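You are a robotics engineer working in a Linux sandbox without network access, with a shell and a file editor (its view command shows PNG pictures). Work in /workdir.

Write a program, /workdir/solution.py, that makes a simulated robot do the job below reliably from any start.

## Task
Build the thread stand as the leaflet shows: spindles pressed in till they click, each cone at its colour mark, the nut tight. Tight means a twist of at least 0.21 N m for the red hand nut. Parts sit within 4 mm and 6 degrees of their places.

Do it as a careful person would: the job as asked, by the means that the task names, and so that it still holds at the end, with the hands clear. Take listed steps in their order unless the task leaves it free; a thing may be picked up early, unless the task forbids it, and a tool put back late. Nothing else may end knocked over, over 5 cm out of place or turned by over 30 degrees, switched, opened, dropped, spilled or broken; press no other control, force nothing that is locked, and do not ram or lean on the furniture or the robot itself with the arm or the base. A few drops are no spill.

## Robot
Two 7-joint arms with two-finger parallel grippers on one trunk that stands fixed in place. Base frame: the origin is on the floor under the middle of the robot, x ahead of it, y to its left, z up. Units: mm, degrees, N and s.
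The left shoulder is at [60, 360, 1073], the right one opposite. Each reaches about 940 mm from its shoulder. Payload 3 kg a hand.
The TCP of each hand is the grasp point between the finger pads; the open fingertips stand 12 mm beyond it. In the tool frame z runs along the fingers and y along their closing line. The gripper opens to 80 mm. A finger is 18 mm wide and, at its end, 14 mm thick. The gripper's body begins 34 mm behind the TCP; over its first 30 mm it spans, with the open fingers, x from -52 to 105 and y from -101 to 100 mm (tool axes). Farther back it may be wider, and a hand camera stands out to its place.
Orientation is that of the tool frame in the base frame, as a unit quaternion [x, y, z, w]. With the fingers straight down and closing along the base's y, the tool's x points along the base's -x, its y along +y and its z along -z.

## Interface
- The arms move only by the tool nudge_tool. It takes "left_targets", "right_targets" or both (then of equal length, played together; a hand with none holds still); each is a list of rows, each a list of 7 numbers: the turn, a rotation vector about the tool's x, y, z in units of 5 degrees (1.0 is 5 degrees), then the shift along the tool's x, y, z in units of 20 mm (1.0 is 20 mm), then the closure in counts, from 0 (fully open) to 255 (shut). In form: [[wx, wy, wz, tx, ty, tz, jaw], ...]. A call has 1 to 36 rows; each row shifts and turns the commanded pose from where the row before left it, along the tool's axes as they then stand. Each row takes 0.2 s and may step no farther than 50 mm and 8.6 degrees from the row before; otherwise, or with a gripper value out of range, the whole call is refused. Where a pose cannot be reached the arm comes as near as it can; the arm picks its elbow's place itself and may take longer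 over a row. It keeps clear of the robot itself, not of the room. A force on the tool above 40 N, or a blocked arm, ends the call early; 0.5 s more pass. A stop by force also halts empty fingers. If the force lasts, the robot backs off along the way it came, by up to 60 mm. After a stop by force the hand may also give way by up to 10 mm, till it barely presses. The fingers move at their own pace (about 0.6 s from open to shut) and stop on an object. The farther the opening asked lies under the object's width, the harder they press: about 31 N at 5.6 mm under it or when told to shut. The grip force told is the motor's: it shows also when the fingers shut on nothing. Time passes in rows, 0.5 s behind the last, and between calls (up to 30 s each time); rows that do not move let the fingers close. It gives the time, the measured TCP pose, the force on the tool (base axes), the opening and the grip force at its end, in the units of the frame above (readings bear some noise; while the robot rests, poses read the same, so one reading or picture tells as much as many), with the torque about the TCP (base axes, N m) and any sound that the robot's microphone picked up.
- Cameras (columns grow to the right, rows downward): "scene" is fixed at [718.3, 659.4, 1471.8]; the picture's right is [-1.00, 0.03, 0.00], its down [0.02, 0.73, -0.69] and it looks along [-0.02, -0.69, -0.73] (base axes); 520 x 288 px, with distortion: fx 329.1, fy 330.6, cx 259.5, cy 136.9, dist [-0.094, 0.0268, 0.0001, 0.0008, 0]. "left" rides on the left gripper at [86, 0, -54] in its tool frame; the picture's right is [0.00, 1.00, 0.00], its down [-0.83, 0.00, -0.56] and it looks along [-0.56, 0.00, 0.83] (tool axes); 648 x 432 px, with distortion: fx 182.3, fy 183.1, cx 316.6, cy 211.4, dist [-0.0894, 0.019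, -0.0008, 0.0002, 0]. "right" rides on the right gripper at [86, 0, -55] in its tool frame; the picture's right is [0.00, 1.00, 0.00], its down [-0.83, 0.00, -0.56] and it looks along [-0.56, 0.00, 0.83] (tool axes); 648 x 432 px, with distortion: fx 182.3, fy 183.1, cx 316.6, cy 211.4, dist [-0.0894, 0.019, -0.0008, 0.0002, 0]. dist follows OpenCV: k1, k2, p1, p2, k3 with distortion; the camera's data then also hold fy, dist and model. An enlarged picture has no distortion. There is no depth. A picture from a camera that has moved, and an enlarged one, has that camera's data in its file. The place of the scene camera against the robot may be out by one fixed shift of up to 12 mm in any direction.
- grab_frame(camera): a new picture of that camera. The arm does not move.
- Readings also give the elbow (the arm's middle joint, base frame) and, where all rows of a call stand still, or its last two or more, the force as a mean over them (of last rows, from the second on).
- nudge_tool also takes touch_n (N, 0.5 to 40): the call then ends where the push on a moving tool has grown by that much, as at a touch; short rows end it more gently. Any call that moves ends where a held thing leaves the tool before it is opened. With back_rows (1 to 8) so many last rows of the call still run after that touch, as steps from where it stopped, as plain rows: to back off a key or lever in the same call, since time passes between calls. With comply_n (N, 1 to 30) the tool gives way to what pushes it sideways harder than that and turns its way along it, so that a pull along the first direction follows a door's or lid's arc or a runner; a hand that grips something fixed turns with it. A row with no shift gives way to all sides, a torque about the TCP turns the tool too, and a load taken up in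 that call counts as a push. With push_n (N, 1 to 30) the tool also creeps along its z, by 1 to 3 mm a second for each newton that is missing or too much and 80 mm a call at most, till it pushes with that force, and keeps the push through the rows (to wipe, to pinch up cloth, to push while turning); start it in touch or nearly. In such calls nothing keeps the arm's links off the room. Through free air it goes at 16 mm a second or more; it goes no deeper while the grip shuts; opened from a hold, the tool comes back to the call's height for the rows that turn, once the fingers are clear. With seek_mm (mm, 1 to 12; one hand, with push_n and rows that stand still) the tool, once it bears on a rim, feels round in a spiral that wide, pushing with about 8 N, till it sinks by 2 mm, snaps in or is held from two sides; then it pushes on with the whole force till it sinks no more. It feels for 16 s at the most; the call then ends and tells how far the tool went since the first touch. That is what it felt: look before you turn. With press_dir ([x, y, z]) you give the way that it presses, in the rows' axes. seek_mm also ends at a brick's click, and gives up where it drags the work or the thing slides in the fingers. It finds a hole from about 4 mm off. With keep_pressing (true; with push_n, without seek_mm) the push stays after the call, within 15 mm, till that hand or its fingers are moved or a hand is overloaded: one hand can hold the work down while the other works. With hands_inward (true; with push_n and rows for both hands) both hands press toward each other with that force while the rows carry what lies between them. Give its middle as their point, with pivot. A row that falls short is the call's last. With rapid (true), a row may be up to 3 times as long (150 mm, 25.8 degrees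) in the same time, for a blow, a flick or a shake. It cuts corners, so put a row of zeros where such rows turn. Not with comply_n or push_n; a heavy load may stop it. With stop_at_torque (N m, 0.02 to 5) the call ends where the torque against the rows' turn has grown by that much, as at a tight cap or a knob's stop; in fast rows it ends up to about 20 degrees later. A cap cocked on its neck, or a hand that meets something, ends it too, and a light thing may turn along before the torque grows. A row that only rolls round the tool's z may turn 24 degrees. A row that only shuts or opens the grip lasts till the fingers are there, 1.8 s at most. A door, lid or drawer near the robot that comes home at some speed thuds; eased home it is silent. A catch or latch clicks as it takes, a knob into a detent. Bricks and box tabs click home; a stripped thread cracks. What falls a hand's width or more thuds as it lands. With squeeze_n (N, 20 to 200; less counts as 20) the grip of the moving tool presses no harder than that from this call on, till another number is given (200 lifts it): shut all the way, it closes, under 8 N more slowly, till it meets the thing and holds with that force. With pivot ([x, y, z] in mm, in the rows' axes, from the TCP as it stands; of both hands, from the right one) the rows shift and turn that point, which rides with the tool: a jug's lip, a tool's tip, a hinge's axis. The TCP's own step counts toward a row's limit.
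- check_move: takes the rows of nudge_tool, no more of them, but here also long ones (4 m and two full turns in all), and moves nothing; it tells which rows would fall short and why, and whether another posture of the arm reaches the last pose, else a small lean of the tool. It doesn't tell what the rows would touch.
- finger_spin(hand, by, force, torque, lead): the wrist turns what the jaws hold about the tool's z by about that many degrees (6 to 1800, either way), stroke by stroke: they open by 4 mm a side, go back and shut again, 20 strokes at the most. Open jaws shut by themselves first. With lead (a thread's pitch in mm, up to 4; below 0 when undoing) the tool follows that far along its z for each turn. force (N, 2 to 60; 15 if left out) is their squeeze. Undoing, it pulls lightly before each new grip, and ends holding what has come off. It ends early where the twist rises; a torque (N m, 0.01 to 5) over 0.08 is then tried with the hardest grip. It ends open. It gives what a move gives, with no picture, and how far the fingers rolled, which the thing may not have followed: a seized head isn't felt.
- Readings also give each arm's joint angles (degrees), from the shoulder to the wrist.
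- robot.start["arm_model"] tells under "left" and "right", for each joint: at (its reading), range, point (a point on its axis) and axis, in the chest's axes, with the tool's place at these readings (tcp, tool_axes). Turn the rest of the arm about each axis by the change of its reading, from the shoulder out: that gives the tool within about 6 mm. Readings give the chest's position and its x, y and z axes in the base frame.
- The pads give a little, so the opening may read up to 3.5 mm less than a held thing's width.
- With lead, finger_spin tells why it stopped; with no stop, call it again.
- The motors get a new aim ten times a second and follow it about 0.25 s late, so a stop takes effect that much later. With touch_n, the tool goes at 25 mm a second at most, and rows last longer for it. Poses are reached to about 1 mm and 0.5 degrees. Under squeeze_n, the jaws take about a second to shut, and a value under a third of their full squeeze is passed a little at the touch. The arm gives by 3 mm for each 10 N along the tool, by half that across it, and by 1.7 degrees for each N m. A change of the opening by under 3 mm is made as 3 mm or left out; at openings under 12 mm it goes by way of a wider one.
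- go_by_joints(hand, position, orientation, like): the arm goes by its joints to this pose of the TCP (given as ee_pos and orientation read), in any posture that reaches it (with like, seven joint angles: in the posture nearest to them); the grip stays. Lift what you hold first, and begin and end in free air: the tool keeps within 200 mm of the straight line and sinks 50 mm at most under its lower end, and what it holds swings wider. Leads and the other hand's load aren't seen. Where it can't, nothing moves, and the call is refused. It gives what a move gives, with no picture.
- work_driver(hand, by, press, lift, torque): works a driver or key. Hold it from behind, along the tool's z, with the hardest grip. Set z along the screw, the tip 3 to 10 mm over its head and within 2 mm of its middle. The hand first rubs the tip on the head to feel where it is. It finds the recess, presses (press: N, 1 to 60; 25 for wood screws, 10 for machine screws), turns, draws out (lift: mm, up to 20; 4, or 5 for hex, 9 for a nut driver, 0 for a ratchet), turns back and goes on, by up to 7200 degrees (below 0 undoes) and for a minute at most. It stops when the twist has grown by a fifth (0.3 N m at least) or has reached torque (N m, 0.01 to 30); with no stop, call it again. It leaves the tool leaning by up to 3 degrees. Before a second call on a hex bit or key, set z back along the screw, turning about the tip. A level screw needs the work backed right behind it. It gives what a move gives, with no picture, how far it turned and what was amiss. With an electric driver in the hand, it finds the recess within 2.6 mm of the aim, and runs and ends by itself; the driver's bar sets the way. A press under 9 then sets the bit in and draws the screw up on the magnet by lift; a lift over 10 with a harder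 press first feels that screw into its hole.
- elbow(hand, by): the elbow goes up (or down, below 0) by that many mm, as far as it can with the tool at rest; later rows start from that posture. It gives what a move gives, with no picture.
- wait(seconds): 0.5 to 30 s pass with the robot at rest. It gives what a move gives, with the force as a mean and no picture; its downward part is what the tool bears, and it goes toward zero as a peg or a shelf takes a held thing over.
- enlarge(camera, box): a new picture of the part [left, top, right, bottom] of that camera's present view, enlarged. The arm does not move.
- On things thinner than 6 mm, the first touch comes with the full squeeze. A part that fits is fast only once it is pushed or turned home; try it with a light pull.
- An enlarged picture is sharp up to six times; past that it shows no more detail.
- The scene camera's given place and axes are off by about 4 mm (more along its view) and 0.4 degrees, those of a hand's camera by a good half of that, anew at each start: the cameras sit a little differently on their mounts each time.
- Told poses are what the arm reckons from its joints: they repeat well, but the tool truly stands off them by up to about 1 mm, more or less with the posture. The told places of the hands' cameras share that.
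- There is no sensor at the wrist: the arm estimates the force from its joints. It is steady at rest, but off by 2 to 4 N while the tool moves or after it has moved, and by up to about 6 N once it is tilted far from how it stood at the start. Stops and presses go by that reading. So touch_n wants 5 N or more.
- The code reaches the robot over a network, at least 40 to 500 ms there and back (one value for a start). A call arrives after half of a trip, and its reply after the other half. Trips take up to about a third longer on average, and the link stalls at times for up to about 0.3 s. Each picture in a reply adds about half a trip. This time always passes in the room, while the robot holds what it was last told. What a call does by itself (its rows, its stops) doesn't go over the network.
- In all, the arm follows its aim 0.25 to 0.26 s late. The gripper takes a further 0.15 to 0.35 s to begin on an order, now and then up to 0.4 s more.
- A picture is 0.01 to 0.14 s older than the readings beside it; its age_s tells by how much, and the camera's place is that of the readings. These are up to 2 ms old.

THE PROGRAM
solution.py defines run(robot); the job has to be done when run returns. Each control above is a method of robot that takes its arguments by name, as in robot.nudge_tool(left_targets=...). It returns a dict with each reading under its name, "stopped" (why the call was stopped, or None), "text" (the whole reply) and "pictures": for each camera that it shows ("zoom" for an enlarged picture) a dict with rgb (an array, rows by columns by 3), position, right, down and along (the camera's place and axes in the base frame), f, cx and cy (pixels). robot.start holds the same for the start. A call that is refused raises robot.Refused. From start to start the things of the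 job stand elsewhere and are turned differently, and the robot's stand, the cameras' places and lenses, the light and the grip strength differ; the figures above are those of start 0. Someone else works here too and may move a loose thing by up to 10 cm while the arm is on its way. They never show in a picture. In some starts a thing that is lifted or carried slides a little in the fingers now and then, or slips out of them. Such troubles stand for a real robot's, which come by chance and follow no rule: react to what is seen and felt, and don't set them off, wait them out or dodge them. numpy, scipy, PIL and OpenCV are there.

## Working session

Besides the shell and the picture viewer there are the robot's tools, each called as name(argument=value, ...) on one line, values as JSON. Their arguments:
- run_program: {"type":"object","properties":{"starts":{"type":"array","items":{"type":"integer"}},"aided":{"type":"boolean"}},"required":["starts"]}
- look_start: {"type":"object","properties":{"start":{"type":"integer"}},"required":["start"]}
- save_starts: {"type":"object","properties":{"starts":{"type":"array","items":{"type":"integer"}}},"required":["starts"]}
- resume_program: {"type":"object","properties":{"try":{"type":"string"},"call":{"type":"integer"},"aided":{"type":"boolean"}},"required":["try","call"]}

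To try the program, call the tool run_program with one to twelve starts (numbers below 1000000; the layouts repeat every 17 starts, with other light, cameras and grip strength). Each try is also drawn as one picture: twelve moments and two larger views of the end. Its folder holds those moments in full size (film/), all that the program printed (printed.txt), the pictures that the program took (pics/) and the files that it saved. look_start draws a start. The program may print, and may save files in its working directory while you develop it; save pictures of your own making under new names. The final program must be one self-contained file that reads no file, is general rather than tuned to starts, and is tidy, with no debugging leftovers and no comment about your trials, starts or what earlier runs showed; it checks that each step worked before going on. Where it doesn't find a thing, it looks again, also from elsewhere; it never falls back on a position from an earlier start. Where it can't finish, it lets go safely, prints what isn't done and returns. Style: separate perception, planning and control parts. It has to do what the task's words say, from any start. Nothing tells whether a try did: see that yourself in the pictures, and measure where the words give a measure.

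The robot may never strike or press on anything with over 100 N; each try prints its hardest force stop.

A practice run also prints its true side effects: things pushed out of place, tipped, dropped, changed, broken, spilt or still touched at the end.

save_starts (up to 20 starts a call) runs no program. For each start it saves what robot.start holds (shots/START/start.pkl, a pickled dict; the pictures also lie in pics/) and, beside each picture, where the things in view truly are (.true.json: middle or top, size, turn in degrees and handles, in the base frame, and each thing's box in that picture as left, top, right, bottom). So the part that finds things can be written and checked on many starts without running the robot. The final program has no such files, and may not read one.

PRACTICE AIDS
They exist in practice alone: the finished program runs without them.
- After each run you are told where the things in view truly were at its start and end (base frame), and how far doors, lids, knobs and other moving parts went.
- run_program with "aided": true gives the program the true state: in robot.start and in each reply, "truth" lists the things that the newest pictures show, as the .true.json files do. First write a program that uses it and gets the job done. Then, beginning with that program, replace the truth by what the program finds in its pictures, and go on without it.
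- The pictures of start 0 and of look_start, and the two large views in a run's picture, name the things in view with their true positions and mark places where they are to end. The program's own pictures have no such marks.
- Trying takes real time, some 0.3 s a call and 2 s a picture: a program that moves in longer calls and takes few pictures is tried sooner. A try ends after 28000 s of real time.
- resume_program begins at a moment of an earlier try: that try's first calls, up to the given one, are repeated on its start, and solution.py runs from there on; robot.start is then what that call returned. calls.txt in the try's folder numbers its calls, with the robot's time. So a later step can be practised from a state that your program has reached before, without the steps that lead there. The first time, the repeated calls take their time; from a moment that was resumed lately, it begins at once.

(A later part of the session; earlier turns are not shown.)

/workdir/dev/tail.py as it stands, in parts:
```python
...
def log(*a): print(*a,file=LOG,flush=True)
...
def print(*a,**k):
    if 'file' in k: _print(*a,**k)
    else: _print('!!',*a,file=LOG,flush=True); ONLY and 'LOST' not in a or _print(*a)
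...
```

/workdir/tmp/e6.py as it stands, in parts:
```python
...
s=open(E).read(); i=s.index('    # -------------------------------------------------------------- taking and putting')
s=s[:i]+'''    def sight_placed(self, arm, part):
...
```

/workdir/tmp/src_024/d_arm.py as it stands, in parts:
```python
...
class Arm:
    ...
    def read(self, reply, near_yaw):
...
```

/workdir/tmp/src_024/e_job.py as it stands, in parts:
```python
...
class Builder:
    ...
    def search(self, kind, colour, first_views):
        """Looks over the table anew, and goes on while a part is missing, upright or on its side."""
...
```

run_program(starts=[17,22,24,26,27,29,31,33], aided=true)

```text
start 17: the program ran to its end; ended at 1172 s after 549 calls; force stops 0; side effects: none; picture: runs/025_start17/film.png
truly, at the start (base frame, mm): stand base middle [803.0, 14.0, 762.0], turned -90.0 degrees; black cone plate middle [626.0, -218.0, 745.0], turned -85.0 degrees; cone holder middle [660.0, 133.0, 757.0], turned -86.0 degrees; red thread cone middle [603.0, 300.0, 794.0], turned -64.0 degrees; black cone plate middle [636.0, -297.0, 745.0], turned -88.0 degrees; cone holder middle [709.0, 57.0, 757.0], turned -94.0 degrees; white thread cone middle [816.0, 243.0, 794.0], turned -86.0 degrees; black cone plate middle [732.0, -222.0, 745.0], turned -82.0 degrees; cone holder middle [663.0, -50.0, 757.0], turned -113.0 degrees; blue thread cone middle [832.0, 333.0, 794.0], turned -119.0 degrees; black cone plate middle [720.0, -304.0, 745.0], turned -96.0 degrees; cone holder middle [681.0, -119.0, 757.0], turned -111.0 degrees; yellow thread cone middle [684.0, 206.0, 794.0], turned -89.0 degrees; square mast middle [839.0, -236.0, 851.0], turned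 -98.0 degrees; thread guide bar middle [599.0, -5.0, 746.0], turned -97.0 degrees; spindle middle [833.0, -281.0, 795.0], turned -98.0 degrees
truly, at the end (base frame, mm): stand base middle [803.0, 14.0, 762.0], turned -90.0 degrees; black cone plate middle [811.0, 138.0, 777.0], turned -55.0 degrees; red thread cone middle [812.0, 138.0, 836.0], turned -18.0 degrees; black cone plate middle [812.0, -110.0, 777.0], turned -28.0 degrees; white thread cone middle [811.0, 67.0, 836.0], turned -95.0 degrees; black cone plate middle [811.0, 66.0, 777.0], turned -44.0 degrees; blue thread cone middle [812.0, -37.0, 836.0], turned -148.0 degrees; black cone plate middle [812.0, -38.0, 777.0], turned -71.0 degrees; yellow thread cone middle [813.0, -108.0, 836.0], turned -113.0 degrees; square mast middle [811.0, 14.0, 862.0], turned -88.0 degrees; thread guide bar middle [811.0, 14.0, 952.0], turned 90.0 degrees; red hand nut middle [811.0, 14.0, 966.0], turned -130.0 degrees; pin block middle [827.0, -326.0, 752.0], turned -98.0 degrees
Trying again: there is no longer room for the hand at the holder.
[-0.04, -0.18, 0.01, 0.02, -0.01, 0.02, 0.02, 0.01, -0.02, 0.04, 0.01, 0.03, 0.03, -0.02, -0.02, -0.01, 0.01, 0.0, 0.03, 0.03, 0.01, 0.05, -0.08, 0.08, 0.01, 0.01, 0.32, 0.26, 0.23, 0.39]

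start 22: the program ran to its end; ended at 1170 s after 505 calls; force stops 0; side effects: none; picture: runs/025_start22/film.png
truly, at the start (base frame, mm): stand base middle [779.0, 26.0, 762.0], turned -89.0 degrees; black cone plate middle [591.0, -207.0, 745.0], turned -108.0 degrees; cone holder middle [637.0, 85.0, 757.0], turned -98.0 degrees; red thread cone middle [712.0, 317.0, 794.0], turned -122.0 degrees; black cone plate middle [611.0, -326.0, 745.0], turned -71.0 degrees; cone holder middle [660.0, 24.0, 757.0], turned -96.0 degrees; white thread cone middle [843.0, 251.0, 794.0], turned -101.0 degrees; black cone plate middle [708.0, -222.0, 745.0], turned -94.0 degrees; cone holder middle [655.0, -45.0, 757.0], turned -83.0 degrees; blue thread cone middle [924.0, 318.0, 794.0], turned -71.0 degrees; black cone plate middle [770.0, -322.0, 745.0], turned -98.0 degrees; cone holder middle [623.0, -127.0, 757.0], turned -105.0 degrees; yellow thread cone middle [697.0, 235.0, 794.0], turned -94.0 degrees; square mast middle [850.0, -264.0, 851.0], turned -83.0 degrees; thread guide bar middle [559.0, 27.0, 746.0], turned -94.0 degrees; spindle middle [855.0, -308.0, 795.0], turned -83.0 degrees
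truly, at the end (base frame, mm): stand base middle [779.0, 26.0, 762.0], turned -89.0 degrees; black cone plate middle [785.0, 150.0, 777.0], turned -116.0 degrees; red thread cone middle [786.0, 151.0, 836.0], turned -76.0 degrees; black cone plate middle [789.0, -99.0, 777.0], turned 1.0 degrees; white thread cone middle [784.0, 78.0, 836.0], turned -113.0 degrees; black cone plate middle [788.0, -27.0, 777.0], turned -74.0 degrees; blue thread cone middle [789.0, -25.0, 836.0], turned -100.0 degrees; black cone plate middle [786.0, 78.0, 777.0], turned -102.0 degrees; yellow thread cone middle [791.0, -100.0, 836.0], turned -118.0 degrees; square mast middle [787.0, 26.0, 862.0], turned -88.0 degrees; thread guide bar middle [787.0, 26.0, 952.0], turned 91.0 degrees; red hand nut middle [787.0, 26.0, 966.0], turned -149.0 degrees; pin block middle [860.0, -353.0, 752.0], turned -83.0 degrees
[-0.06, 0.04, 0.03, -0.01, -0.08, 0.11, 0.02, 0.02, -0.01, 0.03, 0.0, 0.03, 0.05, -0.02, 0.03, 0.03, -0.05, 0.01, 0.0, 0.04, 0.01, 0.02, 0.01, -0.02, 0.48, 0.3]

start 24: the program ran to its end; ended at 1104 s after 494 calls; force stops 0; side effects: none; picture: runs/025_start24/film.png
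truly, at the start (base frame, mm): stand base middle [770.0, 6.0, 762.0], turned -93.0 degrees; black cone plate middle [648.0, -183.0, 745.0], turned -124.0 degrees; cone holder middle [644.0, 85.0, 757.0], turned -82.0 degrees; red thread cone middle [728.0, 332.0, 794.0], turned -107.0 degrees; black cone plate middle [591.0, -278.0, 745.0], turned -75.0 degrees; cone holder middle [640.0, 16.0, 757.0], turned -80.0 degrees; white thread cone middle [892.0, 149.0, 794.0], turned -98.0 degrees; black cone plate middle [730.0, -210.0, 745.0], turned -90.0 degrees; cone holder middle [621.0, -39.0, 757.0], turned -86.0 degrees; blue thread cone middle [814.0, 312.0, 794.0], turned -62.0 degrees; black cone plate middle [707.0, -302.0, 745.0], turned -74.0 degrees; cone holder middle [670.0, -102.0, 757.0], turned -88.0 degrees; yellow thread cone middle [789.0, 222.0, 794.0], turned -85.0 degrees; square mast middle [808.0, -246.0, 851.0], turned -83.0 degrees; thread guide bar middle [569.0, -57.0, 746.0], turned -86.0 degrees; spindle middle [813.0, -291.0, 795.0], turned -83.0 degrees
truly, at the end (base frame, mm): stand base middle [770.0, 6.0, 762.0], turned -93.0 degrees; black cone plate middle [785.0, 130.0, 777.0], turned -102.0 degrees; red thread cone middle [785.0, 128.0, 836.0], turned -70.0 degrees; black cone plate middle [776.0, -46.0, 777.0], turned -27.0 degrees; white thread cone middle [783.0, 58.0, 836.0], turned -106.0 degrees; black cone plate middle [773.0, -118.0, 777.0], turned -93.0 degrees; blue thread cone middle [777.0, -47.0, 836.0], turned -85.0 degrees; black cone plate middle [781.0, 58.0, 777.0], turned -47.0 degrees; cone holder middle [785.0, 129.0, 799.0], turned -71.0 degrees; yellow thread cone middle [774.0, -119.0, 836.0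], turned -108.0 degrees; square mast middle [778.0, 6.0, 862.0], turned -90.0 degrees; thread guide bar middle [778.0, 6.0, 952.0], turned 88.0 degrees; spindle middle [785.0, 130.0, 806.0], turned -1.0 degrees; red hand nut middle [778.0, 6.0, 966.0], turned -127.0 degrees; pin block middle [818.0, -335.0, 752.0], turned -83.0 degrees
[0.01, 0.11, -0.01, 0.06, 0.12, 0.0, 0.02, -0.05, -0.01, 0.07, 0.0, 0.02, 0.0, -0.18, -0.03, 0.01, 0.04, 0.01, 0.0, -0.01, -0.01, 0.17, 0.44, 0.57]

start 26: the program ran to its end; ended at 1265 s after 559 calls; force stops 1, the hardest at 40 N; side effects: none; picture: runs/025_start26/film.png
truly, at the start (base frame, mm): stand base middle [797.0, 15.0, 762.0], turned -80.0 degrees; black cone plate middle [622.0, -194.0, 745.0], turned -68.0 degrees; cone holder middle [674.0, 85.0, 757.0], turned -87.0 degrees; red thread cone middle [682.0, 366.0, 794.0], turned -81.0 degrees; black cone plate middle [636.0, -345.0, 745.0], turned -72.0 degrees; cone holder middle [670.0, 18.0, 757.0], turned -83.0 degrees; white thread cone middle [813.0, 234.0, 794.0], turned -99.0 degrees; black cone plate middle [703.0, -218.0, 745.0], turned -87.0 degrees; cone holder middle [673.0, -40.0, 757.0], turned -106.0 degrees; blue thread cone middle [758.0, 347.0, 794.0], turned -96.0 degrees; black cone plate middle [718.0, -298.0, 745.0], turned -88.0 degrees; cone holder middle [668.0, -116.0, 757.0], turned -91.0 degrees; yellow thread cone middle [681.0, 233.0, 794.0], turned -98.0 degrees; square mast middle [848.0, -266.0, 851.0], turned -103.0 degrees; thread guide bar middle [601.0, 26.0, 746.0], turned -82.0 degrees; spindle middle [838.0, -310.0, 795.0], turned -103.0 degrees
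truly, at the end (base frame, mm): stand base middle [797.0, 15.0, 762.0], turned -80.0 degrees; black cone plate middle [784.0, 138.0, 777.0], turned -48.0 degrees; red thread cone middle [784.0, 136.0, 836.0], turned -28.0 degrees; black cone plate middle [826.0, -106.0, 777.0], turned 5.0 degrees; white thread cone middle [796.0, 70.0, 836.0], turned -109.0 degrees; black cone plate middle [796.0, 68.0, 777.0], turned -35.0 degrees; blue thread cone middle [816.0, -35.0, 836.0], turned -135.0 degrees; black cone plate middle [814.0, -35.0, 777.0], turned -107.0 degrees; yellow thread cone middle [826.0, -103.0, 836.0], turned -123.0 degrees; square mast middle [805.0, 16.0, 862.0], turned -78.0 degrees; thread guide bar middle [805.0, 16.0, 952.0], turned 100.0 degrees; red hand nut middle [805.0, 16.0, 966.0], turned -109.0 degrees; pin block middle [828.0, -354.0, 752.0], turned -103.0 degrees
Trying again: no yellow cone is to be had.
Trying again: the hand was stopped on its way.
Trying again: the blue cone slipped out of the fingers.
[0.04, -0.04, 0.0, 0.05, -0.08, 0.03, -0.04, 0.04, -0.02, 0.0, 0.03, 0.01, 0.02, 0.03, 0.01, 0.05, 0.06, -0.04, 0.0, 0.02, 0.02, 0.02, 0.0, 0.03, 0.01, 0.02, -0.02, 0.36, 0.22, 0.41]

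start 27: the program ran to its end; ended at 1112 s after 507 calls; force stops 0; side effects: none; picture: runs/025_start27/film.png
truly, at the start (base frame, mm): stand base middle [772.0, 19.0, 762.0], turned -90.0 degrees; black cone plate middle [622.0, -193.0, 745.0], turned -88.0 degrees; cone holder middle [648.0, 110.0, 757.0], turned -94.0 degrees; red thread cone middle [708.0, 324.0, 794.0], turned -99.0 degrees; black cone plate middle [619.0, -320.0, 745.0], turned -101.0 degrees; cone holder middle [641.0, 51.0, 757.0], turned -95.0 degrees; white thread cone middle [942.0, 197.0, 794.0], turned -115.0 degrees; black cone plate middle [759.0, -199.0, 745.0], turned -101.0 degrees; cone holder middle [661.0, -39.0, 757.0], turned -113.0 degrees; blue thread cone middle [801.0, 372.0, 794.0], turned -103.0 degrees; black cone plate middle [758.0, -345.0, 745.0], turned -116.0 degrees; cone holder middle [680.0, -122.0, 757.0], turned -93.0 degrees; yellow thread cone middle [695.0, 236.0, 794.0], turned -93.0 degrees; square mast middle [859.0, -214.0, 851.0], turned -91.0 degrees; thread guide bar middle [582.0, 26.0, 746.0], turned -88.0 degrees; spindle middle [858.0, -259.0, 795.0], turned -91.0 degrees
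truly, at the end (base frame, mm): stand base middle [772.0, 19.0, 762.0], turned -90.0 degrees; black cone plate middle [780.0, 143.0, 777.0], turned -65.0 degrees; red thread cone middle [781.0, 142.0, 836.0], turned -59.0 degrees; black cone plate middle [780.0, -34.0, 777.0], turned -98.0 degrees; white thread cone middle [780.0, 70.0, 836.0], turned -125.0 degrees; black cone plate middle [781.0, -106.0, 777.0], turned -86.0 degrees; blue thread cone middle [779.0, -35.0, 836.0], turned 126.0 degrees; black cone plate middle [780.0, 71.0, 777.0], turned -85.0 degrees; yellow thread cone middle [780.0, -108.0, 836.0], turned -88.0 degrees; square mast middle [569.0, 302.0, 846.0], turned -90.0 degrees; thread guide bar middle [582.0, 26.0, 746.0], turned -88.0 degrees; spindle middle [780.0, 71.0, 806.0], turned -61.0 degrees; red hand nut middle [618.0, 219.0, 748.0], turned -64.0 degrees
Trying again: the mast is not where it was put.
Trying again: the hand was stopped on its way.
Trying again: the hand was stopped on its way.
Trying again: the hand was stopped on its way.
LOST the hand was stopped on its way
<run_path>.Lost: the hand was stopped on its way

start 29: the program ran to its end; ended at 410 s after 207 calls; force stops 0; side effects: none; picture: runs/025_start29/film.png
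truly, at the start (base frame, mm): stand base middle [777.0, 8.0, 762.0], turned -93.0 degrees; black cone plate middle [562.0, -176.0, 745.0], turned -93.0 degrees; cone holder middle [662.0, 145.0, 757.0], turned -88.0 degrees; red thread cone middle [646.0, 344.0, 794.0], turned -73.0 degrees; black cone plate middle [583.0, -281.0, 745.0], turned -71.0 degrees; cone holder middle [662.0, 77.0, 757.0], turned -106.0 degrees; white thread cone middle [805.0, 225.0, 794.0], turned -81.0 degrees; black cone plate middle [642.0, -177.0, 745.0], turned -88.0 degrees; cone holder middle [638.0, -36.0, 757.0], turned -71.0 degrees; blue thread cone middle [807.0, 319.0, 794.0], turned -93.0 degrees; black cone plate middle [720.0, -335.0, 745.0], turned -76.0 degrees; cone holder middle [742.0, -192.0, 757.0], turned -74.0 degrees; yellow thread cone middle [689.0, 258.0, 794.0], turned -90.0 degrees; square mast middle [851.0, -211.0, 851.0], turned -95.0 degrees; thread guide bar middle [556.0, 35.0, 746.0], turned -90.0 degrees; spindle middle [847.0, -256.0, 795.0], turned -95.0 degrees
truly, at the end (base frame, mm): stand base middle [777.0, 8.0, 762.0], turned -93.0 degrees; black cone plate middle [562.0, -176.0, 745.0], turned -93.0 degrees; cone holder middle [662.0, 145.0, 757.0], turned -88.0 degrees; red thread cone middle [646.0, 344.0, 794.0], turned -73.0 degrees; black cone plate middle [583.0, -281.0, 745.0], turned -71.0 degrees; cone holder middle [662.0, 77.0, 757.0], turned -106.0 degrees; white thread cone middle [805.0, 225.0, 794.0], turned -81.0 degrees; black cone plate middle [642.0, -177.0, 745.0], turned -88.0 degrees; cone holder middle [638.0, -36.0, 757.0], turned -71.0 degrees; blue thread cone middle [807.0, 319.0, 794.0], turned -93.0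 degrees; black cone plate middle [720.0, -335.0, 745.0], turned -76.0 degrees; cone holder middle [742.0, -192.0, 757.0], turned -74.0 degrees; yellow thread cone middle [689.0, 258.0, 794.0], turned -90.0 degrees; square mast middle [851.0, -211.0, 851.0], turned -95.0 degrees; thread guide bar middle [556.0, 35.0, 746.0], turned -90.0 degrees; spindle middle [837.0, -172.0, 745.0], turned -77.0 degrees
Trying again: the spindle is not where it was put.
Trying again: no spindle is to be had.
Trying again: no spindle is to be had.
Trying again: no spindle is to be had.
LOST no spindle is to be had
<run_path>.Lost: no spindle is to be had

start 31: the program ran to its end; ended at 1300 s after 544 calls; force stops 0; side effects: none; picture: runs/025_start31/film.png
truly, at the start (base frame, mm): stand base middle [793.0, 6.0, 762.0], turned -102.0 degrees; black cone plate middle [650.0, -215.0, 745.0], turned -82.0 degrees; cone holder middle [622.0, 119.0, 757.0], turned -107.0 degrees; red thread cone middle [581.0, 308.0, 794.0], turned -101.0 degrees; black cone plate middle [634.0, -303.0, 745.0], turned -99.0 degrees; cone holder middle [632.0, 52.0, 757.0], turned -82.0 degrees; white thread cone middle [791.0, 246.0, 794.0], turned -113.0 degrees; black cone plate middle [730.0, -210.0, 745.0], turned -90.0 degrees; cone holder middle [672.0, -34.0, 757.0], turned -85.0 degrees; blue thread cone middle [701.0, 354.0, 794.0], turned -90.0 degrees; black cone plate middle [731.0, -339.0, 745.0], turned -86.0 degrees; cone holder middle [660.0, -90.0, 757.0], turned -72.0 degrees; yellow thread cone middle [705.0, 223.0, 794.0], turned -78.0 degrees; square mast middle [893.0, -218.0, 851.0], turned -112.0 degrees; thread guide bar middle [565.0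, -35.0, 746.0], turned -92.0 degrees; spindle middle [876.0, -260.0, 795.0], turned -112.0 degrees
truly, at the end (base frame, mm): stand base middle [793.0, 6.0, 762.0], turned -102.0 degrees; black cone plate middle [826.0, 126.0, 777.0], turned -66.0 degrees; red thread cone middle [827.0, 128.0, 836.0], turned -67.0 degrees; black cone plate middle [775.0, -117.0, 777.0], turned -27.0 degrees; white thread cone middle [813.0, 55.0, 836.0], turned -125.0 degrees; black cone plate middle [812.0, 55.0, 777.0], turned -77.0 degrees; blue thread cone middle [790.0, -45.0, 836.0], turned -116.0 degrees; black cone plate middle [791.0, -46.0, 777.0], turned -68.0 degrees; yellow thread cone middle [776.0, -116.0, 836.0], turned -99.0 degrees; square mast middle [801.0, 4.0, 862.0], turned -99.0 degrees; thread guide bar middle [801.0, 4.0, 952.0], turned 78.0 degrees; red hand nut middle [801.0, 4.0, 966.0], turned -124.0 degrees; pin block middle [859.0, -301.0, 752.0], turned -112.0 degrees
Trying again: the holder slipped out of the fingers.
[-0.04, -0.12, -0.11, 0.04, 0.24, -0.06, 0.02, 0.05, -0.04, 0.03, 0.08, 0.0, 0.01, -0.02, 0.01, 0.0, 0.03, 0.04, 0.02, 0.0, 0.14, -0.1, 0.01, -0.01, 0.0, 0.23, 0.25, 0.39, 0.52]

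start 33: the program ran to its end; ended at 1088 s after 502 calls; force stops 0; side effects: none; picture: runs/025_start33/film.png
truly, at the start (base frame, mm): stand base middle [760.0, 21.0, 762.0], turned -92.0 degrees; black cone plate middle [641.0, -209.0, 745.0], turned -80.0 degrees; cone holder middle [602.0, -2.0, 757.0], turned -74.0 degrees; red thread cone middle [686.0, 323.0, 794.0], turned -97.0 degrees; black cone plate middle [575.0, -311.0, 745.0], turned -107.0 degrees; cone holder middle [642.0, 92.0, 757.0], turned -92.0 degrees; white thread cone middle [794.0, 256.0, 794.0], turned -97.0 degrees; black cone plate middle [736.0, -201.0, 745.0], turned -90.0 degrees; cone holder middle [657.0, -16.0, 757.0], turned -87.0 degrees; blue thread cone middle [816.0, 363.0, 794.0], turned -101.0 degrees; black cone plate middle [728.0, -300.0, 745.0], turned -82.0 degrees; cone holder middle [618.0, -93.0, 757.0], turned -66.0 degrees; yellow thread cone middle [721.0, 237.0, 794.0], turned -92.0 degrees; square mast middle [842.0, -226.0, 851.0], turned -84.0 degrees; thread guide bar middle [551.0, -28.0, 746.0], turned -90.0 degrees; spindle middle [847.0, -270.0, 795.0], turned -84.0 degrees
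truly, at the end (base frame, mm): stand base middle [760.0, 21.0, 762.0], turned -92.0 degrees; red thread cone middle [772.0, 143.0, 836.0], turned -59.0 degrees; black cone plate middle [763.0, -104.0, 777.0], turned -39.0 degrees; white thread cone middle [772.0, 74.0, 836.0], turned -109.0 degrees; black cone plate middle [767.0, -31.0, 777.0], turned -77.0 degrees; blue thread cone middle [766.0, -29.0, 836.0], turned -128.0 degrees; black cone plate middle [771.0, 73.0, 777.0], turned -54.0 degrees; yellow thread cone middle [764.0, -103.0, 836.0], turned -113.0 degrees; square mast middle [768.0, 20.0, 862.0], turned -92.0 degrees; thread guide bar middle [768.0, 21.0, 952.0], turned 87.0 degrees; red hand nut middle [768.0, 20.0, 966.0], turned -134.0 degrees; pin block middle [852.0, -315.0, 752.0], turned -84.0 degrees
Trying again: the plate is no longer where it was.
[0.06, -0.01, 0.01, -0.15, -0.03, 0.04, 0.02, 0.02, 0.03, 0.12, 0.0, 0.02, -0.07, 0.05, -0.03, -0.03, -0.01, 0.0, 0.03, 0.02, 0.11, 0.07, 0.55, 0.38]
```

```bash
cd /workdir && cat > dev/d.sh <<'EOF'
#!/bin/bash
python3 /workdir/dev/dg.py "$@" | grep -v "d None q 0.[1234]" | sed -E 's/np.float64\(([-0-9]+)[.0-9]*\)/\1/g' | cut -c1-190 | uniq
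EOF
chmod +x dev/d.sh; dev/d.sh 025 | head -90
```

```text
## 025_start17 END 549 1171.4 real 1216 cpu 98
  holder,52 !! Trying again: there is no longer room for the hand at the holder.
## 025_start22 END 505 1169.1 real 1143 cpu 89
  bar, see 97 bar [0. -0. -16.7] d [0.6 0.1 -4.2] yaw -90.0 q 0.82 []
  bar, held off [-0.1 -0.4 -4.3] tilt 0
## 025_start24 END 494 1103.5 real 1096 cpu 92
## 025_start26 END 559 1264.3 real 1285 cpu 100
  plate,52 held off [-0.2 -0.3 -1. ] tilt 4
  plate,-124 held off [ 3.5 -0.1 -0.1] tilt 0
  cone,-124,ye !! Trying again: no yellow cone is to be had.
  cone,-52,blu 302 l [773.4 -6.7 958.1 -35. 25.1] e [-15. 328.4 -2.1 46.4 -0.2] g 8.0 q25,9 ['heard: thud', 'stopped in row 9 : the held thing left the tool
  cone,-52,blu !! Trying again: the hand was stopped on its way.
  cone,-52,blu NOTE put back
  cone,-52,blu !! Trying again: the blue cone slipped out of the fingers.
  bar, see 105 bar [0.2 -0. -17.1] d [0.1 0.1 -4.2] yaw -90.0 q 0.80 []
  bar, held off [ 0.  -0.4 -3.9] tilt 0
## 025_start27 END 507 1110.3 real 768 cpu 107
  mast, see 91 mast [0.1 -0. -179.3] d [8.5 -0.7 0.] yaw -1.4 q 0.46 []
  mast, held off [ 11.  -43.  -17.6] tilt 28
  mast, see 92 mast foot [8.5 -0.7 -179.3] d [2.8 4.3 0.] yaw 0.0 q 0.68 []
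  mast, held off [ 11.  -42.  -18.6] tilt 28
  mast, !! Trying again: the mast is not where it was put.
  mast, NOTE fallen 103 fallen mast [742.3 12.8 772.5] 0 q 0.70 True [([737, 14, 782], -90, 71)]
  mast, RECOVER [('square mast', [737, 14, 782], -90, 71)]
  mast, NOTE fallen 106 fallen mast [742.4 12.5 772.5] 0 q 0.72 True [([737, 14, 782], -90, 71)]
  mast, NOTE take fallen mast Grip(side='left', lean=15, behind=53.25, above=16.0) [689.2 13. 772.4 -0.5 15.] -> fallen mast [586.8 -190. 756. 0. 15.] 48
  mast, NOTE fallen 108 fallen mast [636.3 -189.2 740.] 0 q 0.79 True [([638, -189, 748], -90, 90)]
  mast, NOTE take fallen mast Grip(side='right', lean=66, behind=0, above=135.0) [664.8 -189.2 756. 0. -24.] -> mast [570. 300. 875. 0. 66.] 32
  mast, 453 r [758.7 17.7 978.3 0.2 34.9] e [-183.4 275.3 56.5 -0.1 0.3] g 15.6 q47,-5 ['right hand out of reach, approached as far as the arm can: row 8 (row 8: the arm would meet the other
  mast, !! Trying again: the hand was stopped on its way.
  mast, NOTE put back
  mast, 470 r [570.8 300.1 981.7 0.2 35.] e [9.1 -49.4 66.1 -1.4 -1.2] g 31.4 q40,13 ['right hand out of reach, approached as far as the arm can: row 22 (row 22: the arm would meet the other
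  mast, !! Trying again: the hand was stopped on its way.
  mast, 487 r [758.8 17.7 977.7 0.2 34.9] e [-183. 274.1 55.6 -0.2 0.] g 15.6 q48,5 ['right hand out of reach, approached as far as the arm can: row 8 (row 8: the arm would meet the other ar
  mast, !! Trying again: the hand was stopped on its way.
  mast, NOTE put back
  mast, 504 r [570. 300.6 981.7 0.2 35.] e [5.8 -45.1 66. -1.3 -1.1] g 31.4 q42,24 ['right hand out of reach, approached as far as the arm can: row 22 (row 22: the arm would meet the other a
  mast, !! LOST the hand was stopped on its way
## 025_start29 END 207 405.1 real 332 cpu 75
  spindle,-124 see 29 spindle [0.8 -0. -74.7] d [9.3 -0.2 -23.6] yaw -10.0 q 0.71 []
  spindle,-124 held off [  3.7   0.1 -26.8] tilt 5
  spindle,-124 held off [-7.8 -0.2 -2.3] tilt 8
  spindle,-124 !! Trying again: the spindle is not where it was put.
  spindle,-124 NOTE fallen 38 fallen spindle [836.7 -171.2 740.] 12 q 0.68 True [([837, -172, 745], -77, 90)]
  spindle,-124 RECOVER [('spindle', [837, -172, 745], -77, 90)]
  spindle,-124 NOTE fallen 41 fallen spindle [837.3 -172.7 740.] 12 q 0.67 True [([837, -172, 745], -77, 90)]
  spindle,-124 !! Trying again: no spindle is to be had.
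  spindle,-124 RECOVER [('spindle', [837, -172, 745], -77, 90)]
  spindle,-124 NOTE fallen 45 fallen spindle [837.5 -172.6 740.] 12 q 0.68 True [([837, -172, 745], -77, 90)]
  spindle,-124 !! Trying again: no spindle is to be had.
  spindle,-124 RECOVER [('spindle', [837, -172, 745], -77, 90)]
  spindle,-124 NOTE fallen 49 fallen spindle [837.3 -172.7 740.] 12 q 0.68 True [([837, -172, 745], -77, 90)]
  spindle,-124 !! Trying again: no spindle is to be had.
  spindle,-124 RECOVER [('spindle', [837, -172, 745], -77, 90)]
  spindle,-124 NOTE fallen 53 fallen spindle [837.3 -172.7 740.] 12 q 0.69 True [([837, -172, 745], -77, 90)]
  spindle,-124 !! LOST no spindle is to be had
## 025_start31 END 544 1299.7 real 1277 cpu 90
  holder,124 204 l [789.6 137.9 895.8 -16.5 25.1] e [-158.4 -85.4 -10.3 -13.7 0.1] g 0.0 q28,19 ['stopped in row 7 : the held thing left the tool
  holder,124 !! Trying again: the holder slipped out of the fingers.
## 025_start33 END 502 1088.0 real 1088 cpu 104
  plate,124 !! Trying again: the plate is no longer where it was.
```

```bash
cd /workdir && grep -n -A32 "==== ('mast'" runs/025_start27/log.txt | cut -c1-260; echo; grep -n -A42 "==== ('spindle', -124" runs/025_start29/log.txt | cut -c1-260
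```

```text
395:==== ('mast',)
396-    336 l [ 700.  480. 1050.   20.   20.] e [ 0.7 -0.5 -0.1 -0.1 -0.4] F [-1.4 -0.7  1.3] T -0.07 g 56.4 q11,22  
397-PICK mast [ 859.7 -214.8  745. ] Grip(side='right', lean=30, behind=0, above=180) [ 859.7 -214.8  925.    -1.2   30. ] -> [780.   17.7 936.    0.2  30. ]
398-    337 r grip 32 32.2 [ 699.7 -479.5 1049.7  -20.1   19.9] F [-1.5  1.5  0.1] T 0.14 
399-    338 r [ 859.7 -214.8  986.7   -1.2   30. ] e [-0.6  0.4 -0.9 -0.1 -0.2] F [0.  0.4 0.6] T 0.06 g 32.2 q40,-1  
400-  survey 89 s0 p0 h0 c0 m1 b1 n1
401-  see 90 mast [ 859.7 -214.8  745. ] d [-0.3  0.3  0. ] yaw -0.7 q 0.63 [([859.0, -214.0], [745.0, 958.0], -91.0, 0)]
402-    341 r [ 859.4 -214.5  986.7   -0.7   30. ] e [-0.5  0.1 -0.6 -0.1 -0.2] F [-1.8  0.6 -0.4] T 0.12 g 32.2 q40,0  
403-    342 r [ 859.4 -214.5  925.    -0.7   30. ] e [-0.1 -0.2 -0.7 -0.1 -0.2] F [-1.  -1.5  0.5] T 0.21 g 32.2 q45,-1 touch 
404-    343 r grip 0.0 15.6 [ 859.3 -214.7  924.2   -0.8   29.8] F [-1.1 -1.4  0.4] T 0.2 
405-    344 r [ 859.4 -214.5  969.2   -0.7   30. ] e [-0.4 -0.2  0.3 -0.1 -0.2] F [-1.7 -1.1  0.2] T 0.15 g 10.3 q41,0  
406-    345 r [758.   17.6 977.3   0.2  29.8] e [-0.7 -1.6  5.1 -0.3  0.2] F [-2.  -4.9  6.5] T -0.03 g 16.1 q38,-3  
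407-  see 91 mast [   0.1   -0.  -179.3] d [ 8.5 -0.7  0. ] yaw -1.4 q 0.46 []
408-  held square mast true centre in hand frame [ 11.8 -43.  -90.4] model [  0.8  -0.  -72.8] tilt 28
409-  see 92 mast foot [   8.5   -0.7 -179.3] d [2.8 4.3 0. ] yaw 0.0 q 0.68 []
410-  held square mast true centre in hand frame [ 11.8 -42.  -91.4] model [  0.8  -0.  -72.8] tilt 28
411-  see 93 socket [780.   17.7 740. ] d [ 0.1 -0.1  0. ] yaw 0.2 q 0.63 [([772.0, 19.0], [740.0, 784.0], -90.0, 0)]
412-    349 r [771.2  14.  982.5   0.2  29.1] e [-1.7  0.  -0.4 -0.2 -0.1] F [-4.9 -6.2  5.1] T -0.05 g 15.6 q40,-2  
413-    350 r [771.2  14.  968.4   0.2  29.1] e [-0.1  1.7  8.2 -0.   0.4] F [-4.9 -6.  15.4] T -0.01 g 16.1 q40,-2  
414-    351 r [771.2  14.  968.4   0.2  29.1] e [ 0.8 -1.1 -1.9 -0.1  0.3] F [-4.9 -6.4 13.3] T -0.03 g 16.3 q41,-2  
415-    352 r [771.2  14.  968.4   0.2  29.1] e [ 0.5 -0.9 -2.1 -0.1  0.1] F [-4.3 -6.3 11.3] T -0.02 g 16.3 q41,-2  
416-    353 r [771.2  14.  932.4   0.2  29.1] e [-0.5  2.9 34.8  0.6 -0.3] F [-1.2  1.4 -0.3] T 0.29 g 6.7 q41,-1 touch ["stopped in row 4 (right hand): touch; cmd lies on the row's line, as far along as the tool got"]
417-    354 r [771.2  14.  932.4   0.2  29.1] e [ 1.5  1.5 14.8  0.4 -0.2] F [-0.1  0.4 -0.1] T 0.15 g 6.5 q43,-1 touch ["stopped in row 11 (right hand): touch; cmd lies on the row's line, as far along as the tool got"]
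418-    355 r [771.2  14.  932.4   0.2  29.1] e [ 1.8  1.5 14.5  0.4 -0.2] F [ 0.7  0.1 -0.2] T 0.14 g 6.5 q43,-1 touch ["stopped in row 4 (right hand): touch; cmd lies on the row's line, as far along as the tool got"]
419-    356 r [771.2  14.  968.4   0.2  29.1] e [ 0.6  1.5  0.1  0.5 -0.2] F [-2.   0.4 -1.5] T 0.17 g 6.5 q41,0  
420-    357 r [771.2  14.  968.4   0.2  29.1] e [ 0.8 -0.4  0.4  0.5 -0.2] F [-0.8 -0.2 -1.3] T 0.18 g 6.5 q41,0  
421-    358 r [771.2  14.  968.4   0.2  29.1] e [ 0.2 -0.1  0.3  0.  -0.2] F [ 0.6  0.6 -1.3] T 0.22 g 6.5 q41,-1  
422-    359 r [771.2  14.  968.4   0.2  29.1] e [ 0.2 -0.1 -0.  -0.   0.1] F [ 0.7 -1.  -0.4] T 0.36 g 6.5 q41,-1  
423-    360 r [771.2  14.  932.4   0.2  29.1] e [ 0.7  0.  14.7  0.   0. ] F [-0.9  1.8 -0.1] T 0.13 g 6.5 q42,-1 touch ["stopped in row 13 (right hand): touch; cmd lies on the row's line, as far along as the tool got"]
424-    361 r [771.2  14.  932.4   0.2  29.1] e [ 0.2  0.1 14.2 -0.   0. ] F [-0.9 -0.6 -0.1] T 0.2 g 6.5 q42,-1 touch ["stopped in row 4 (right hand): touch; cmd lies on the row's line, as far along as the tool got"]
425-    362 r [771.2  14.  968.4   0.2  29.1] e [-0.2 -0.1  0.1 -0.   0.1] F [-0.7 -0.8 -1.5] T 0.09 g 6.5 q41,-1  
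426-    363 r [749.2  13.9 977.4   0.2  29.1] e [-0.2 -0.5  0.8  0.  -0.2] F [-1.8  0.1 -1.6] T 0.09 g 6.5 q36,-1  
427-  see 94 mast [   9.     3.6 -179.4] d None  q 0.42 []

114:==== ('spindle', -124.0)
115-PICK spindle [ 847.7 -256.1  745. ] Grip(side='right', lean=40, behind=0, above=76) [ 847.7 -256.1  821.    10.    40. ] -> [ 779.5 -117.   839.    17.2   40. ]
116-    106 r grip 24 24.4 [739.9 -62.8 885.4  22.6  30.1] F [ 1.4  1.  -0.6] T -0.12 
117-    107 r [ 847.7 -256.1  954.    10.    40. ] e [-0.2 -0.4  0.7  0.1  0.1] F [0.7 0.2 0.3] T -0.24 g 24.4 q40,16  
118-  survey 27 s1 p4 h4 c4 m1 b1 n1
119-  see 28 spindle [ 847.6 -256.1  745. ] d [-0.5 -0.6  0. ] yaw 0.0 q 0.73 [([847.0, -256.0], [745.0, 845.0], -95.0, 0)]
120-    110 r [ 847.1 -256.6  954.    10.    40. ] e [0.4 0.4 0.7 0.1 0.1] F [0.5 0.2 0.2] T -0.24 g 24.4 q40,16  
121-    111 r [ 847.1 -256.6  821.    10.    40. ] e [-0.9  0.1 -1.3  0.1  0.1] F [ 1.1 -0.2  1.4] T -0.22 g 24.4 q55,5 touch 
122-    112 r grip 0.0 9.2 [ 846.2 -256.6  819.8   10.1   40.1] F [ 1.2 -0.1  1.7] T -0.22 
123-    113 r [ 847.1 -256.6  864.8   10.    40. ] e [-0.8  0.  -1.5  0.1  0.1] F [ 0.9  0.4 -1.5] T -0.35 g 8.7 q50,8  
124-    114 r [ 752.9 -125.3  860.7   17.2   40.1] e [-0.4 -0.2  0.8 -0.3  0.1] F [2.4 0.3 1.1] T -0.21 g 8.7 q42,-9  
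125-  see 29 spindle [  0.8  -0.  -74.7] d [  9.3  -0.2 -23.6] yaw -10.0 q 0.71 []
126-  held spindle true centre in hand frame [  4.7   0.1 -51.5] model [  1.   -0.  -24.7] tilt 5
127-  see 30 boss [ 779.5 -117.   740. ] d [ 0.2 -0.1  0. ] yaw -2.8 q 0.63 [([777.0, 8.0], [740.0, 784.0], -93.0, 0)]
128-    117 r [ 769.9 -119.9  882.3   17.2   40.1] e [-0.5  0.   0.4  0.  -0. ] F [ 1.1 -0.6 -0.7] T -0.23 g 8.7 q41,-1  
129-    118 r [ 769.9 -119.9  875.3   17.2   40.1] e [-0.3 -0.2  0.5  0.   0.1] F [1.7 0.  1.4] T -0.09 g 8.7 q42,-2  
130-    119 r [ 769.9 -119.9  858.3   17.2   40.1] e [ 0.1  0.  14.9  0.1 -0. ] F [2.3 0.  1.8] T -0.18 g 8.7 q42,-2 touch ["stopped in row 5 (right hand): touch; cmd lies on the row's line, as far along as the tool got"]
131-    120 r [ 769.9 -119.9  858.3   17.2   40.1] e [ 0.5 -0.1 14.8  0.  -0. ] F [2.1 0.1 1.3] T -0.19 g 8.7 q42,-2 touch ["stopped in row 4 (right hand): touch; cmd lies on the row's line, as far along as the tool got"]
132-    121 r [ 769.9 -119.9  875.3   17.2   40.1] e [-0.5  0.5 -0.1  0.   0.1] F [1.1 0.7 0.6] T -0.37 g 8.7 q42,-2  
133-    122 r [ 769.9 -119.9  875.3   17.2   40.1] e [-0.5  0.5  0.   0.   0.1] F [1.3 0.6 0.7] T -0.36 g 8.7 q42,-2  
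134-    123 r [ 769.9 -119.9  858.3   17.2   40.1] e [ 0.2 -0.4 14.8  0.   0.1] F [1.1 0.9 1.4] T -0.34 g 8.7 q42,-2 touch ["stopped in row 5 (right hand): touch; cmd lies on the row's line, as far along as the tool got"]
135-    124 r [ 769.9 -119.9  858.3   17.2   40.1] e [ 0.3 -0.4 14.7  0.   0.1] F [0.9 0.6 1.5] T -0.28 g 8.7 q42,-2 touch ["stopped in row 4 (right hand): touch; cmd lies on the row's line, as far along as the tool got"]
136-    125 r [ 769.9 -119.9  875.2   17.2   40.1] e [ 0.3 -0.4 -0.4  0.   0.1] F [1.1 0.6 0.3] T -0.34 g 8.7 q42,-2  
137-    126 r [ 744.1 -127.9  884.3   17.2   40.1] e [ 0.3 -0.5  0.2  0.   0.1] F [ 2.9  0.2 -0.2] T -0.28 g 8.7 q37,-7  
138-  see 31 spindle [ 10.2  -0.2 -98.3] d [0.2 0.1 0. ] yaw -10.0 q 0.72 []
139-  held spindle true centre in hand frame [  2.6  -0.4 -50.5] model [ 10.4  -0.2 -48.2] tilt 8
140-  see 32 spindle foot [ 10.3  -0.1 -98.3] d None  q 0.19 []
141-  held spindle true centre in hand frame [  2.6  -0.4 -50.5] model [ 10.4  -0.2 -48.2] tilt 8
142-  see 33 boss [ 779.5 -117.   740. ] d [-0.2 -0.1  0. ] yaw -2.8 q 0.64 [([777.0, 8.0], [740.0, 784.0], -93.0, 0)]
143-    130 r [ 769.4 -120.   884.5   17.2   40.1] e [-0.1  0.1  0.3 -0.1 -0.3] F [-0.9 -0.1 -1.5] T -0.36 g 8.7 q41,0  
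144-    131 r [ 769.4 -120.   875.3   17.2   40.1] e [-0.   0.3 -0.3  0.  -0.3] F [1.2 0.1 0.6] T -0.03 g 8.7 q42,-1  
145-    132 r [ 769.4 -120.   858.3   17.2   40.1] e [-0.4 -0.2 -0.4 -0.1 -0.3] F [0.1 0.2 2. ] T -0.13 g 8.7 q44,-4 touch 
146-    133 r [ 769.4 -120.   855.3   17.2   40.1] e [ 0.4 -0.3  0.9 -0.1 -0.3] F [0.9 0.7 4.9] T -0.25 g 8.7 q44,-4  
147-    134 r [ 768.9 -120.   852.3   17.2   40.1] e [ 1.1 -0.2  3.7 -0.1  0.3] F [1.5 0.8 9.9] T -0.21 g 8.7 q44,-5  
148-    135 r [ 768.3 -120.   849.3   17.2   40.1] e [ 1.3  0.1  6.7 -0.2  0.6] F [ 3.1  0.6 12.2] T -0.16 g 8.7 q45,-6  
149-    136 r [ 768.  -120.2  846.3   17.2   40.1] e [ 2.   0.8  9.5 -0.   0.7] F [ 3.3  0.9 16.4] T -0.21 g 8.7 q45,-7  
150-    137 r [ 767.4 -120.6  843.3   17.2   40.1] e [ 2.7  0.6 11.1 -0.1  1.1] F [ 4.3  1.7 18.9] T -0.23 g 8.7 q45,-8  
151-    138 r [ 766.7 -120.8  840.3   17.2   40.1] e [ 2.3  0.3 11.1 -0.1  1. ] F [ 4.3  1.8 17.7] T -0.24 g 9.0 q45,-8  
152-    139 r [ 766.7 -120.6  837.3   17.2   40.1] e [ 3.   1.  11.7 -0.1  1.1] F [ 4.9  1.3 19.5] T -0.2 g 9.0 q46,-9  
153-    140 r [ 766.3 -120.9  834.3   17.2   40.1] e [ 3.6  1.3 11.6 -0.1  1.1] F [ 5.3  1.1 19.2] T -0.04 g 9.0 q46,-9  
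154-    141 r [ 765.8 -121.3  831.3   17.2   40.1] e [ 3.1  0.9 12.4 -0.1  1.3] F [ 5.6  1.7 19.8] T -0.08 g 9.0 q46,-10  
155-    142 r [ 765.8 -121.2  828.3   17.2   40.1] e [ 3.5  0.8 12.8 -0.1  1.3] F [ 5.4  1.7 20.7] T -0.11 g 9.0 q47,-10  
156-    143 r [ 765.6 -121.1  825.3   17.2   40.1] e [ 3.5  1.3 13.   0.   1.2] F [ 5.6  1.2 20.9] T -0.14 g 9.0 q47,-11  
```

```bash
cd /workdir && cat tmp/v1.py; python3 tmp/v1.py 025_start27:91 025_start27:92 025_start27:93 025_start29:29 025_start29:30 025_start29:31
```

```text
import sys; a=sys.argv[1:]; sys.argv=['x']
exec(open('/workdir/dev/vw.py').read())
ims=[]
for x in a:
    r,i=x.split(':'); v=mk(load(r)[int(i)])
    if v.dist is not None: v.rgb=v.rgb[40:340,100:550]
    ims.append(draw(v,label=x))
sheet(ims,3 if len(a)>4 else 2,int(os.environ.get('W',480)))
```

View /workdir/tmp/m.png

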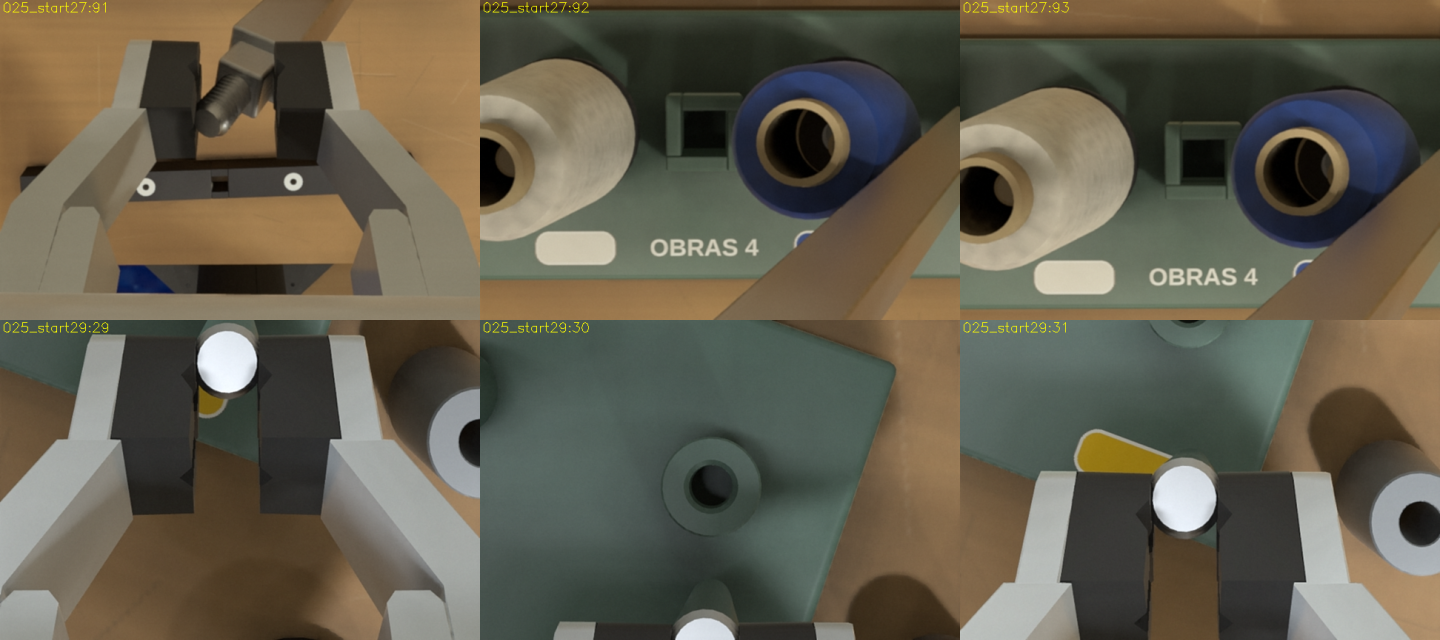

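```bash
cd /workdir && cat > tmp/slides.py <<'EOF'
import glob,re,numpy as np
vec=lambda s: np.array(s.split(),float)
n=0
for d in sorted(glob.glob('runs/0[12]*')):
    try: L=open(d+'/log.txt').read().split('\n')
    except: continue
    if any('sabotage' in l for l in L): continue
    picks=sum(l.startswith('PICK') for l in L); n+=picks; ev=[]; first=False; g0=None; cur=''
    for i,l in enumerate(L):
        if l.startswith('PICK'): first=True; cur=l.split(' [')[0][5:]; k=0
        m=re.match(r'\s+\d+ [lr] grip 0.0 (\S+)',l)
        if m and first: g0=float(m[1]); gs=[g0]
        m=re.search(r' g (\S+) q',l)
        if m and first and g0 is not None: gs.append(float(m[1]))
        if l.startswith('  held') and first:
            a,b=[vec(x) for x in re.findall(r'\[(.*?)\]',l)]; t=int(l.split()[-1]); first=False; g0=None
            if np.abs(a-b).max()>2.5 or t>2: ev.append('%s %s t%d g%s'%(cur,(a-b).round(0),t,gs[:4]))
        if 'left the tool' in l and first: ev.append('OUT %s move%d'%(cur,len(gs)-1)); first=False; g0=None
    if picks>3 and ev: print(d[5:],picks,ev)
print(n)
EOF
python3 tmp/slides.py
```

```text
018_start5 6 ['OUT plate move0']
019_start2 19 ['spindle [  0.   0. -20.] t0 g[9.2]', 'plate [-0.  1. -5.] t0 g[53.5]', 'plate [-1. -0. -5.] t1 g[53.5]']
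019_start3 23 ['OUT yellow cone move0', 'OUT yellow cone move0']
019_start5 18 ['plate [4. 0. 0.] t1 g[53.6]']
019_start6 16 ['OUT spindle move0', 'plate [ 2.  1. -7.] t11 g[53.3]']
021_start10 21 ['plate [-1.  1. -0.] t3 g[53.4, 53.6, 53.4]', 'OUT holder move2']
021_start12 21 ['OUT bar move2', 'bar [ 1. -0. -0.] t180 g[21.8, 21.8, 21.8]']
021_start8 11 ['OUT spindle move2']
025_start22 19 ['bar [-0. -0. -4.] t0 g[21.8, 21.8, 21.4]']
025_start26 20 ['plate [-0. -0. -1.] t4 g[53.5, 53.5, 53.5]', 'plate [ 4. -0. -0.] t0 g[54.5, 54.5, 53.5]', 'OUT blue cone move2', 'bar [ 0. -0. -4.] t0 g[21.8, 21.8, 21.5]']
025_start27 21 ['mast [ 11. -43. -18.] t28 g[15.6, 10.3, 16.1]']
025_start29 4 ['spindle [  4.   0. -27.] t5 g[9.2, 8.7, 8.7]']
025_start31 20 ['OUT holder move2']
465
```

```bash
cd /workdir && cat dev/t_plan.py dev/ed.py
```

```text
import pickle,time,json,glob,sys
exec(''.join(open(f'src/{n}.py').read() for n in ('a_head','b_see','c_plan')))
np.set_printoptions(precision=1,suppress=True,linewidth=220)
def layout(n):
    s=pickle.load(open(f'shots/{n}/start.pkl','rb')); T={}
    for f in glob.glob(f'shots/{n}/pics/*.true.json'):
        for t in json.load(open(f))['things']: T[t['name'],tuple(t['centre'])]=t
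    sc=Scene()
    for t in T.values():
        k=[k for k in ('base','plate','holder','bar','mast','cone') if k in t['name']]
        if not k: continue
        k=k[0]; th=Thing(k,np.array([*t['centre'][:2],745. if k=='mast' else 740.]),t['yaw']+90,t['name'].split()[0] if k=='cone' else '')
        if k=='base': sc.base=th
        else: sc.loose.append(th)
        if k=='mast':
            sc.rack=Thing('rack',th.point(0,-90,-5),th.yaw)
            sc.loose+=[Thing('spindle',th.point(0,-45*i)) for i in (1,2,3,4)]
    L={side:Linkage(s,side,np.r_[s[side+'_ee_pos'],y,0]) for side,y in (('left',180),('right',-180))}
    return sc,L
if __name__=='__main__':
  for n in map(int,sys.argv[1:]):
    sc,L=layout(n); t0=time.time(); out=[]
    steps=[(k,s,'') for k in('spindle','plate','holder') for s in STATIONS]+[('cone',s,c) for s,c in zip(STATIONS[::-1],COLOURS[::-1])]+[('mast',0,''),('bar',0,'')]
    for k,s,c in steps:
        g=sc.goal(k,s); txt=k[0]+':'
        for _ in range(3):
            tr=plan_next(sc,L,sc.parts(k,c),g)
            if not tr: txt+='FAIL(%d)'%len(sc.parts(k,c)); break
            sc.loose.remove(tr.thing); tr.goal.thing.colour=c
            d=tr.release[2]-tr.grip.above-tr.goal.thing.place[2]
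            txt+='%s%d/%d,%d'%(tr.grip.side[0].upper(),tr.grip.lean,tr.pick[3],tr.release[3])+('^%d'%d if d>0.5 else '')+('b%d'%tr.grip.behind if k=='bar' else '')
            if tr.goal is g:
                if k=='spindle': g.thing.place[2]=756
                sc.fitted.append(g.thing); break
            txt+='>>'; sc.loose.append(tr.goal.thing)
        out.append(txt)
    print(n,' '.join(out),'%.0fs'%(time.time()-t0))
def sub(f,a,b,n=1):
    s=open(f).read(); assert s.count(a)>=1,(f,a); open(f,'w').write(s.replace(a,b) if n==0 else s.replace(a,b,n))
def cut(f,a,b,new=''):
    """replace from the start of a up to (not including) b; returns the old text"""
    s=open(f).read(); i=s.index(a); j=s.index(b,i+1) if b else len(s); open(f,'w').write(s[:i]+new+s[j:]); return s[i:j]
A,B,C,D,E,T=(*('/workdir/src/%s.py'%n for n in ('a_head','b_see','c_plan','d_arm','e_job')),'/workdir/dev/tail.py')
```

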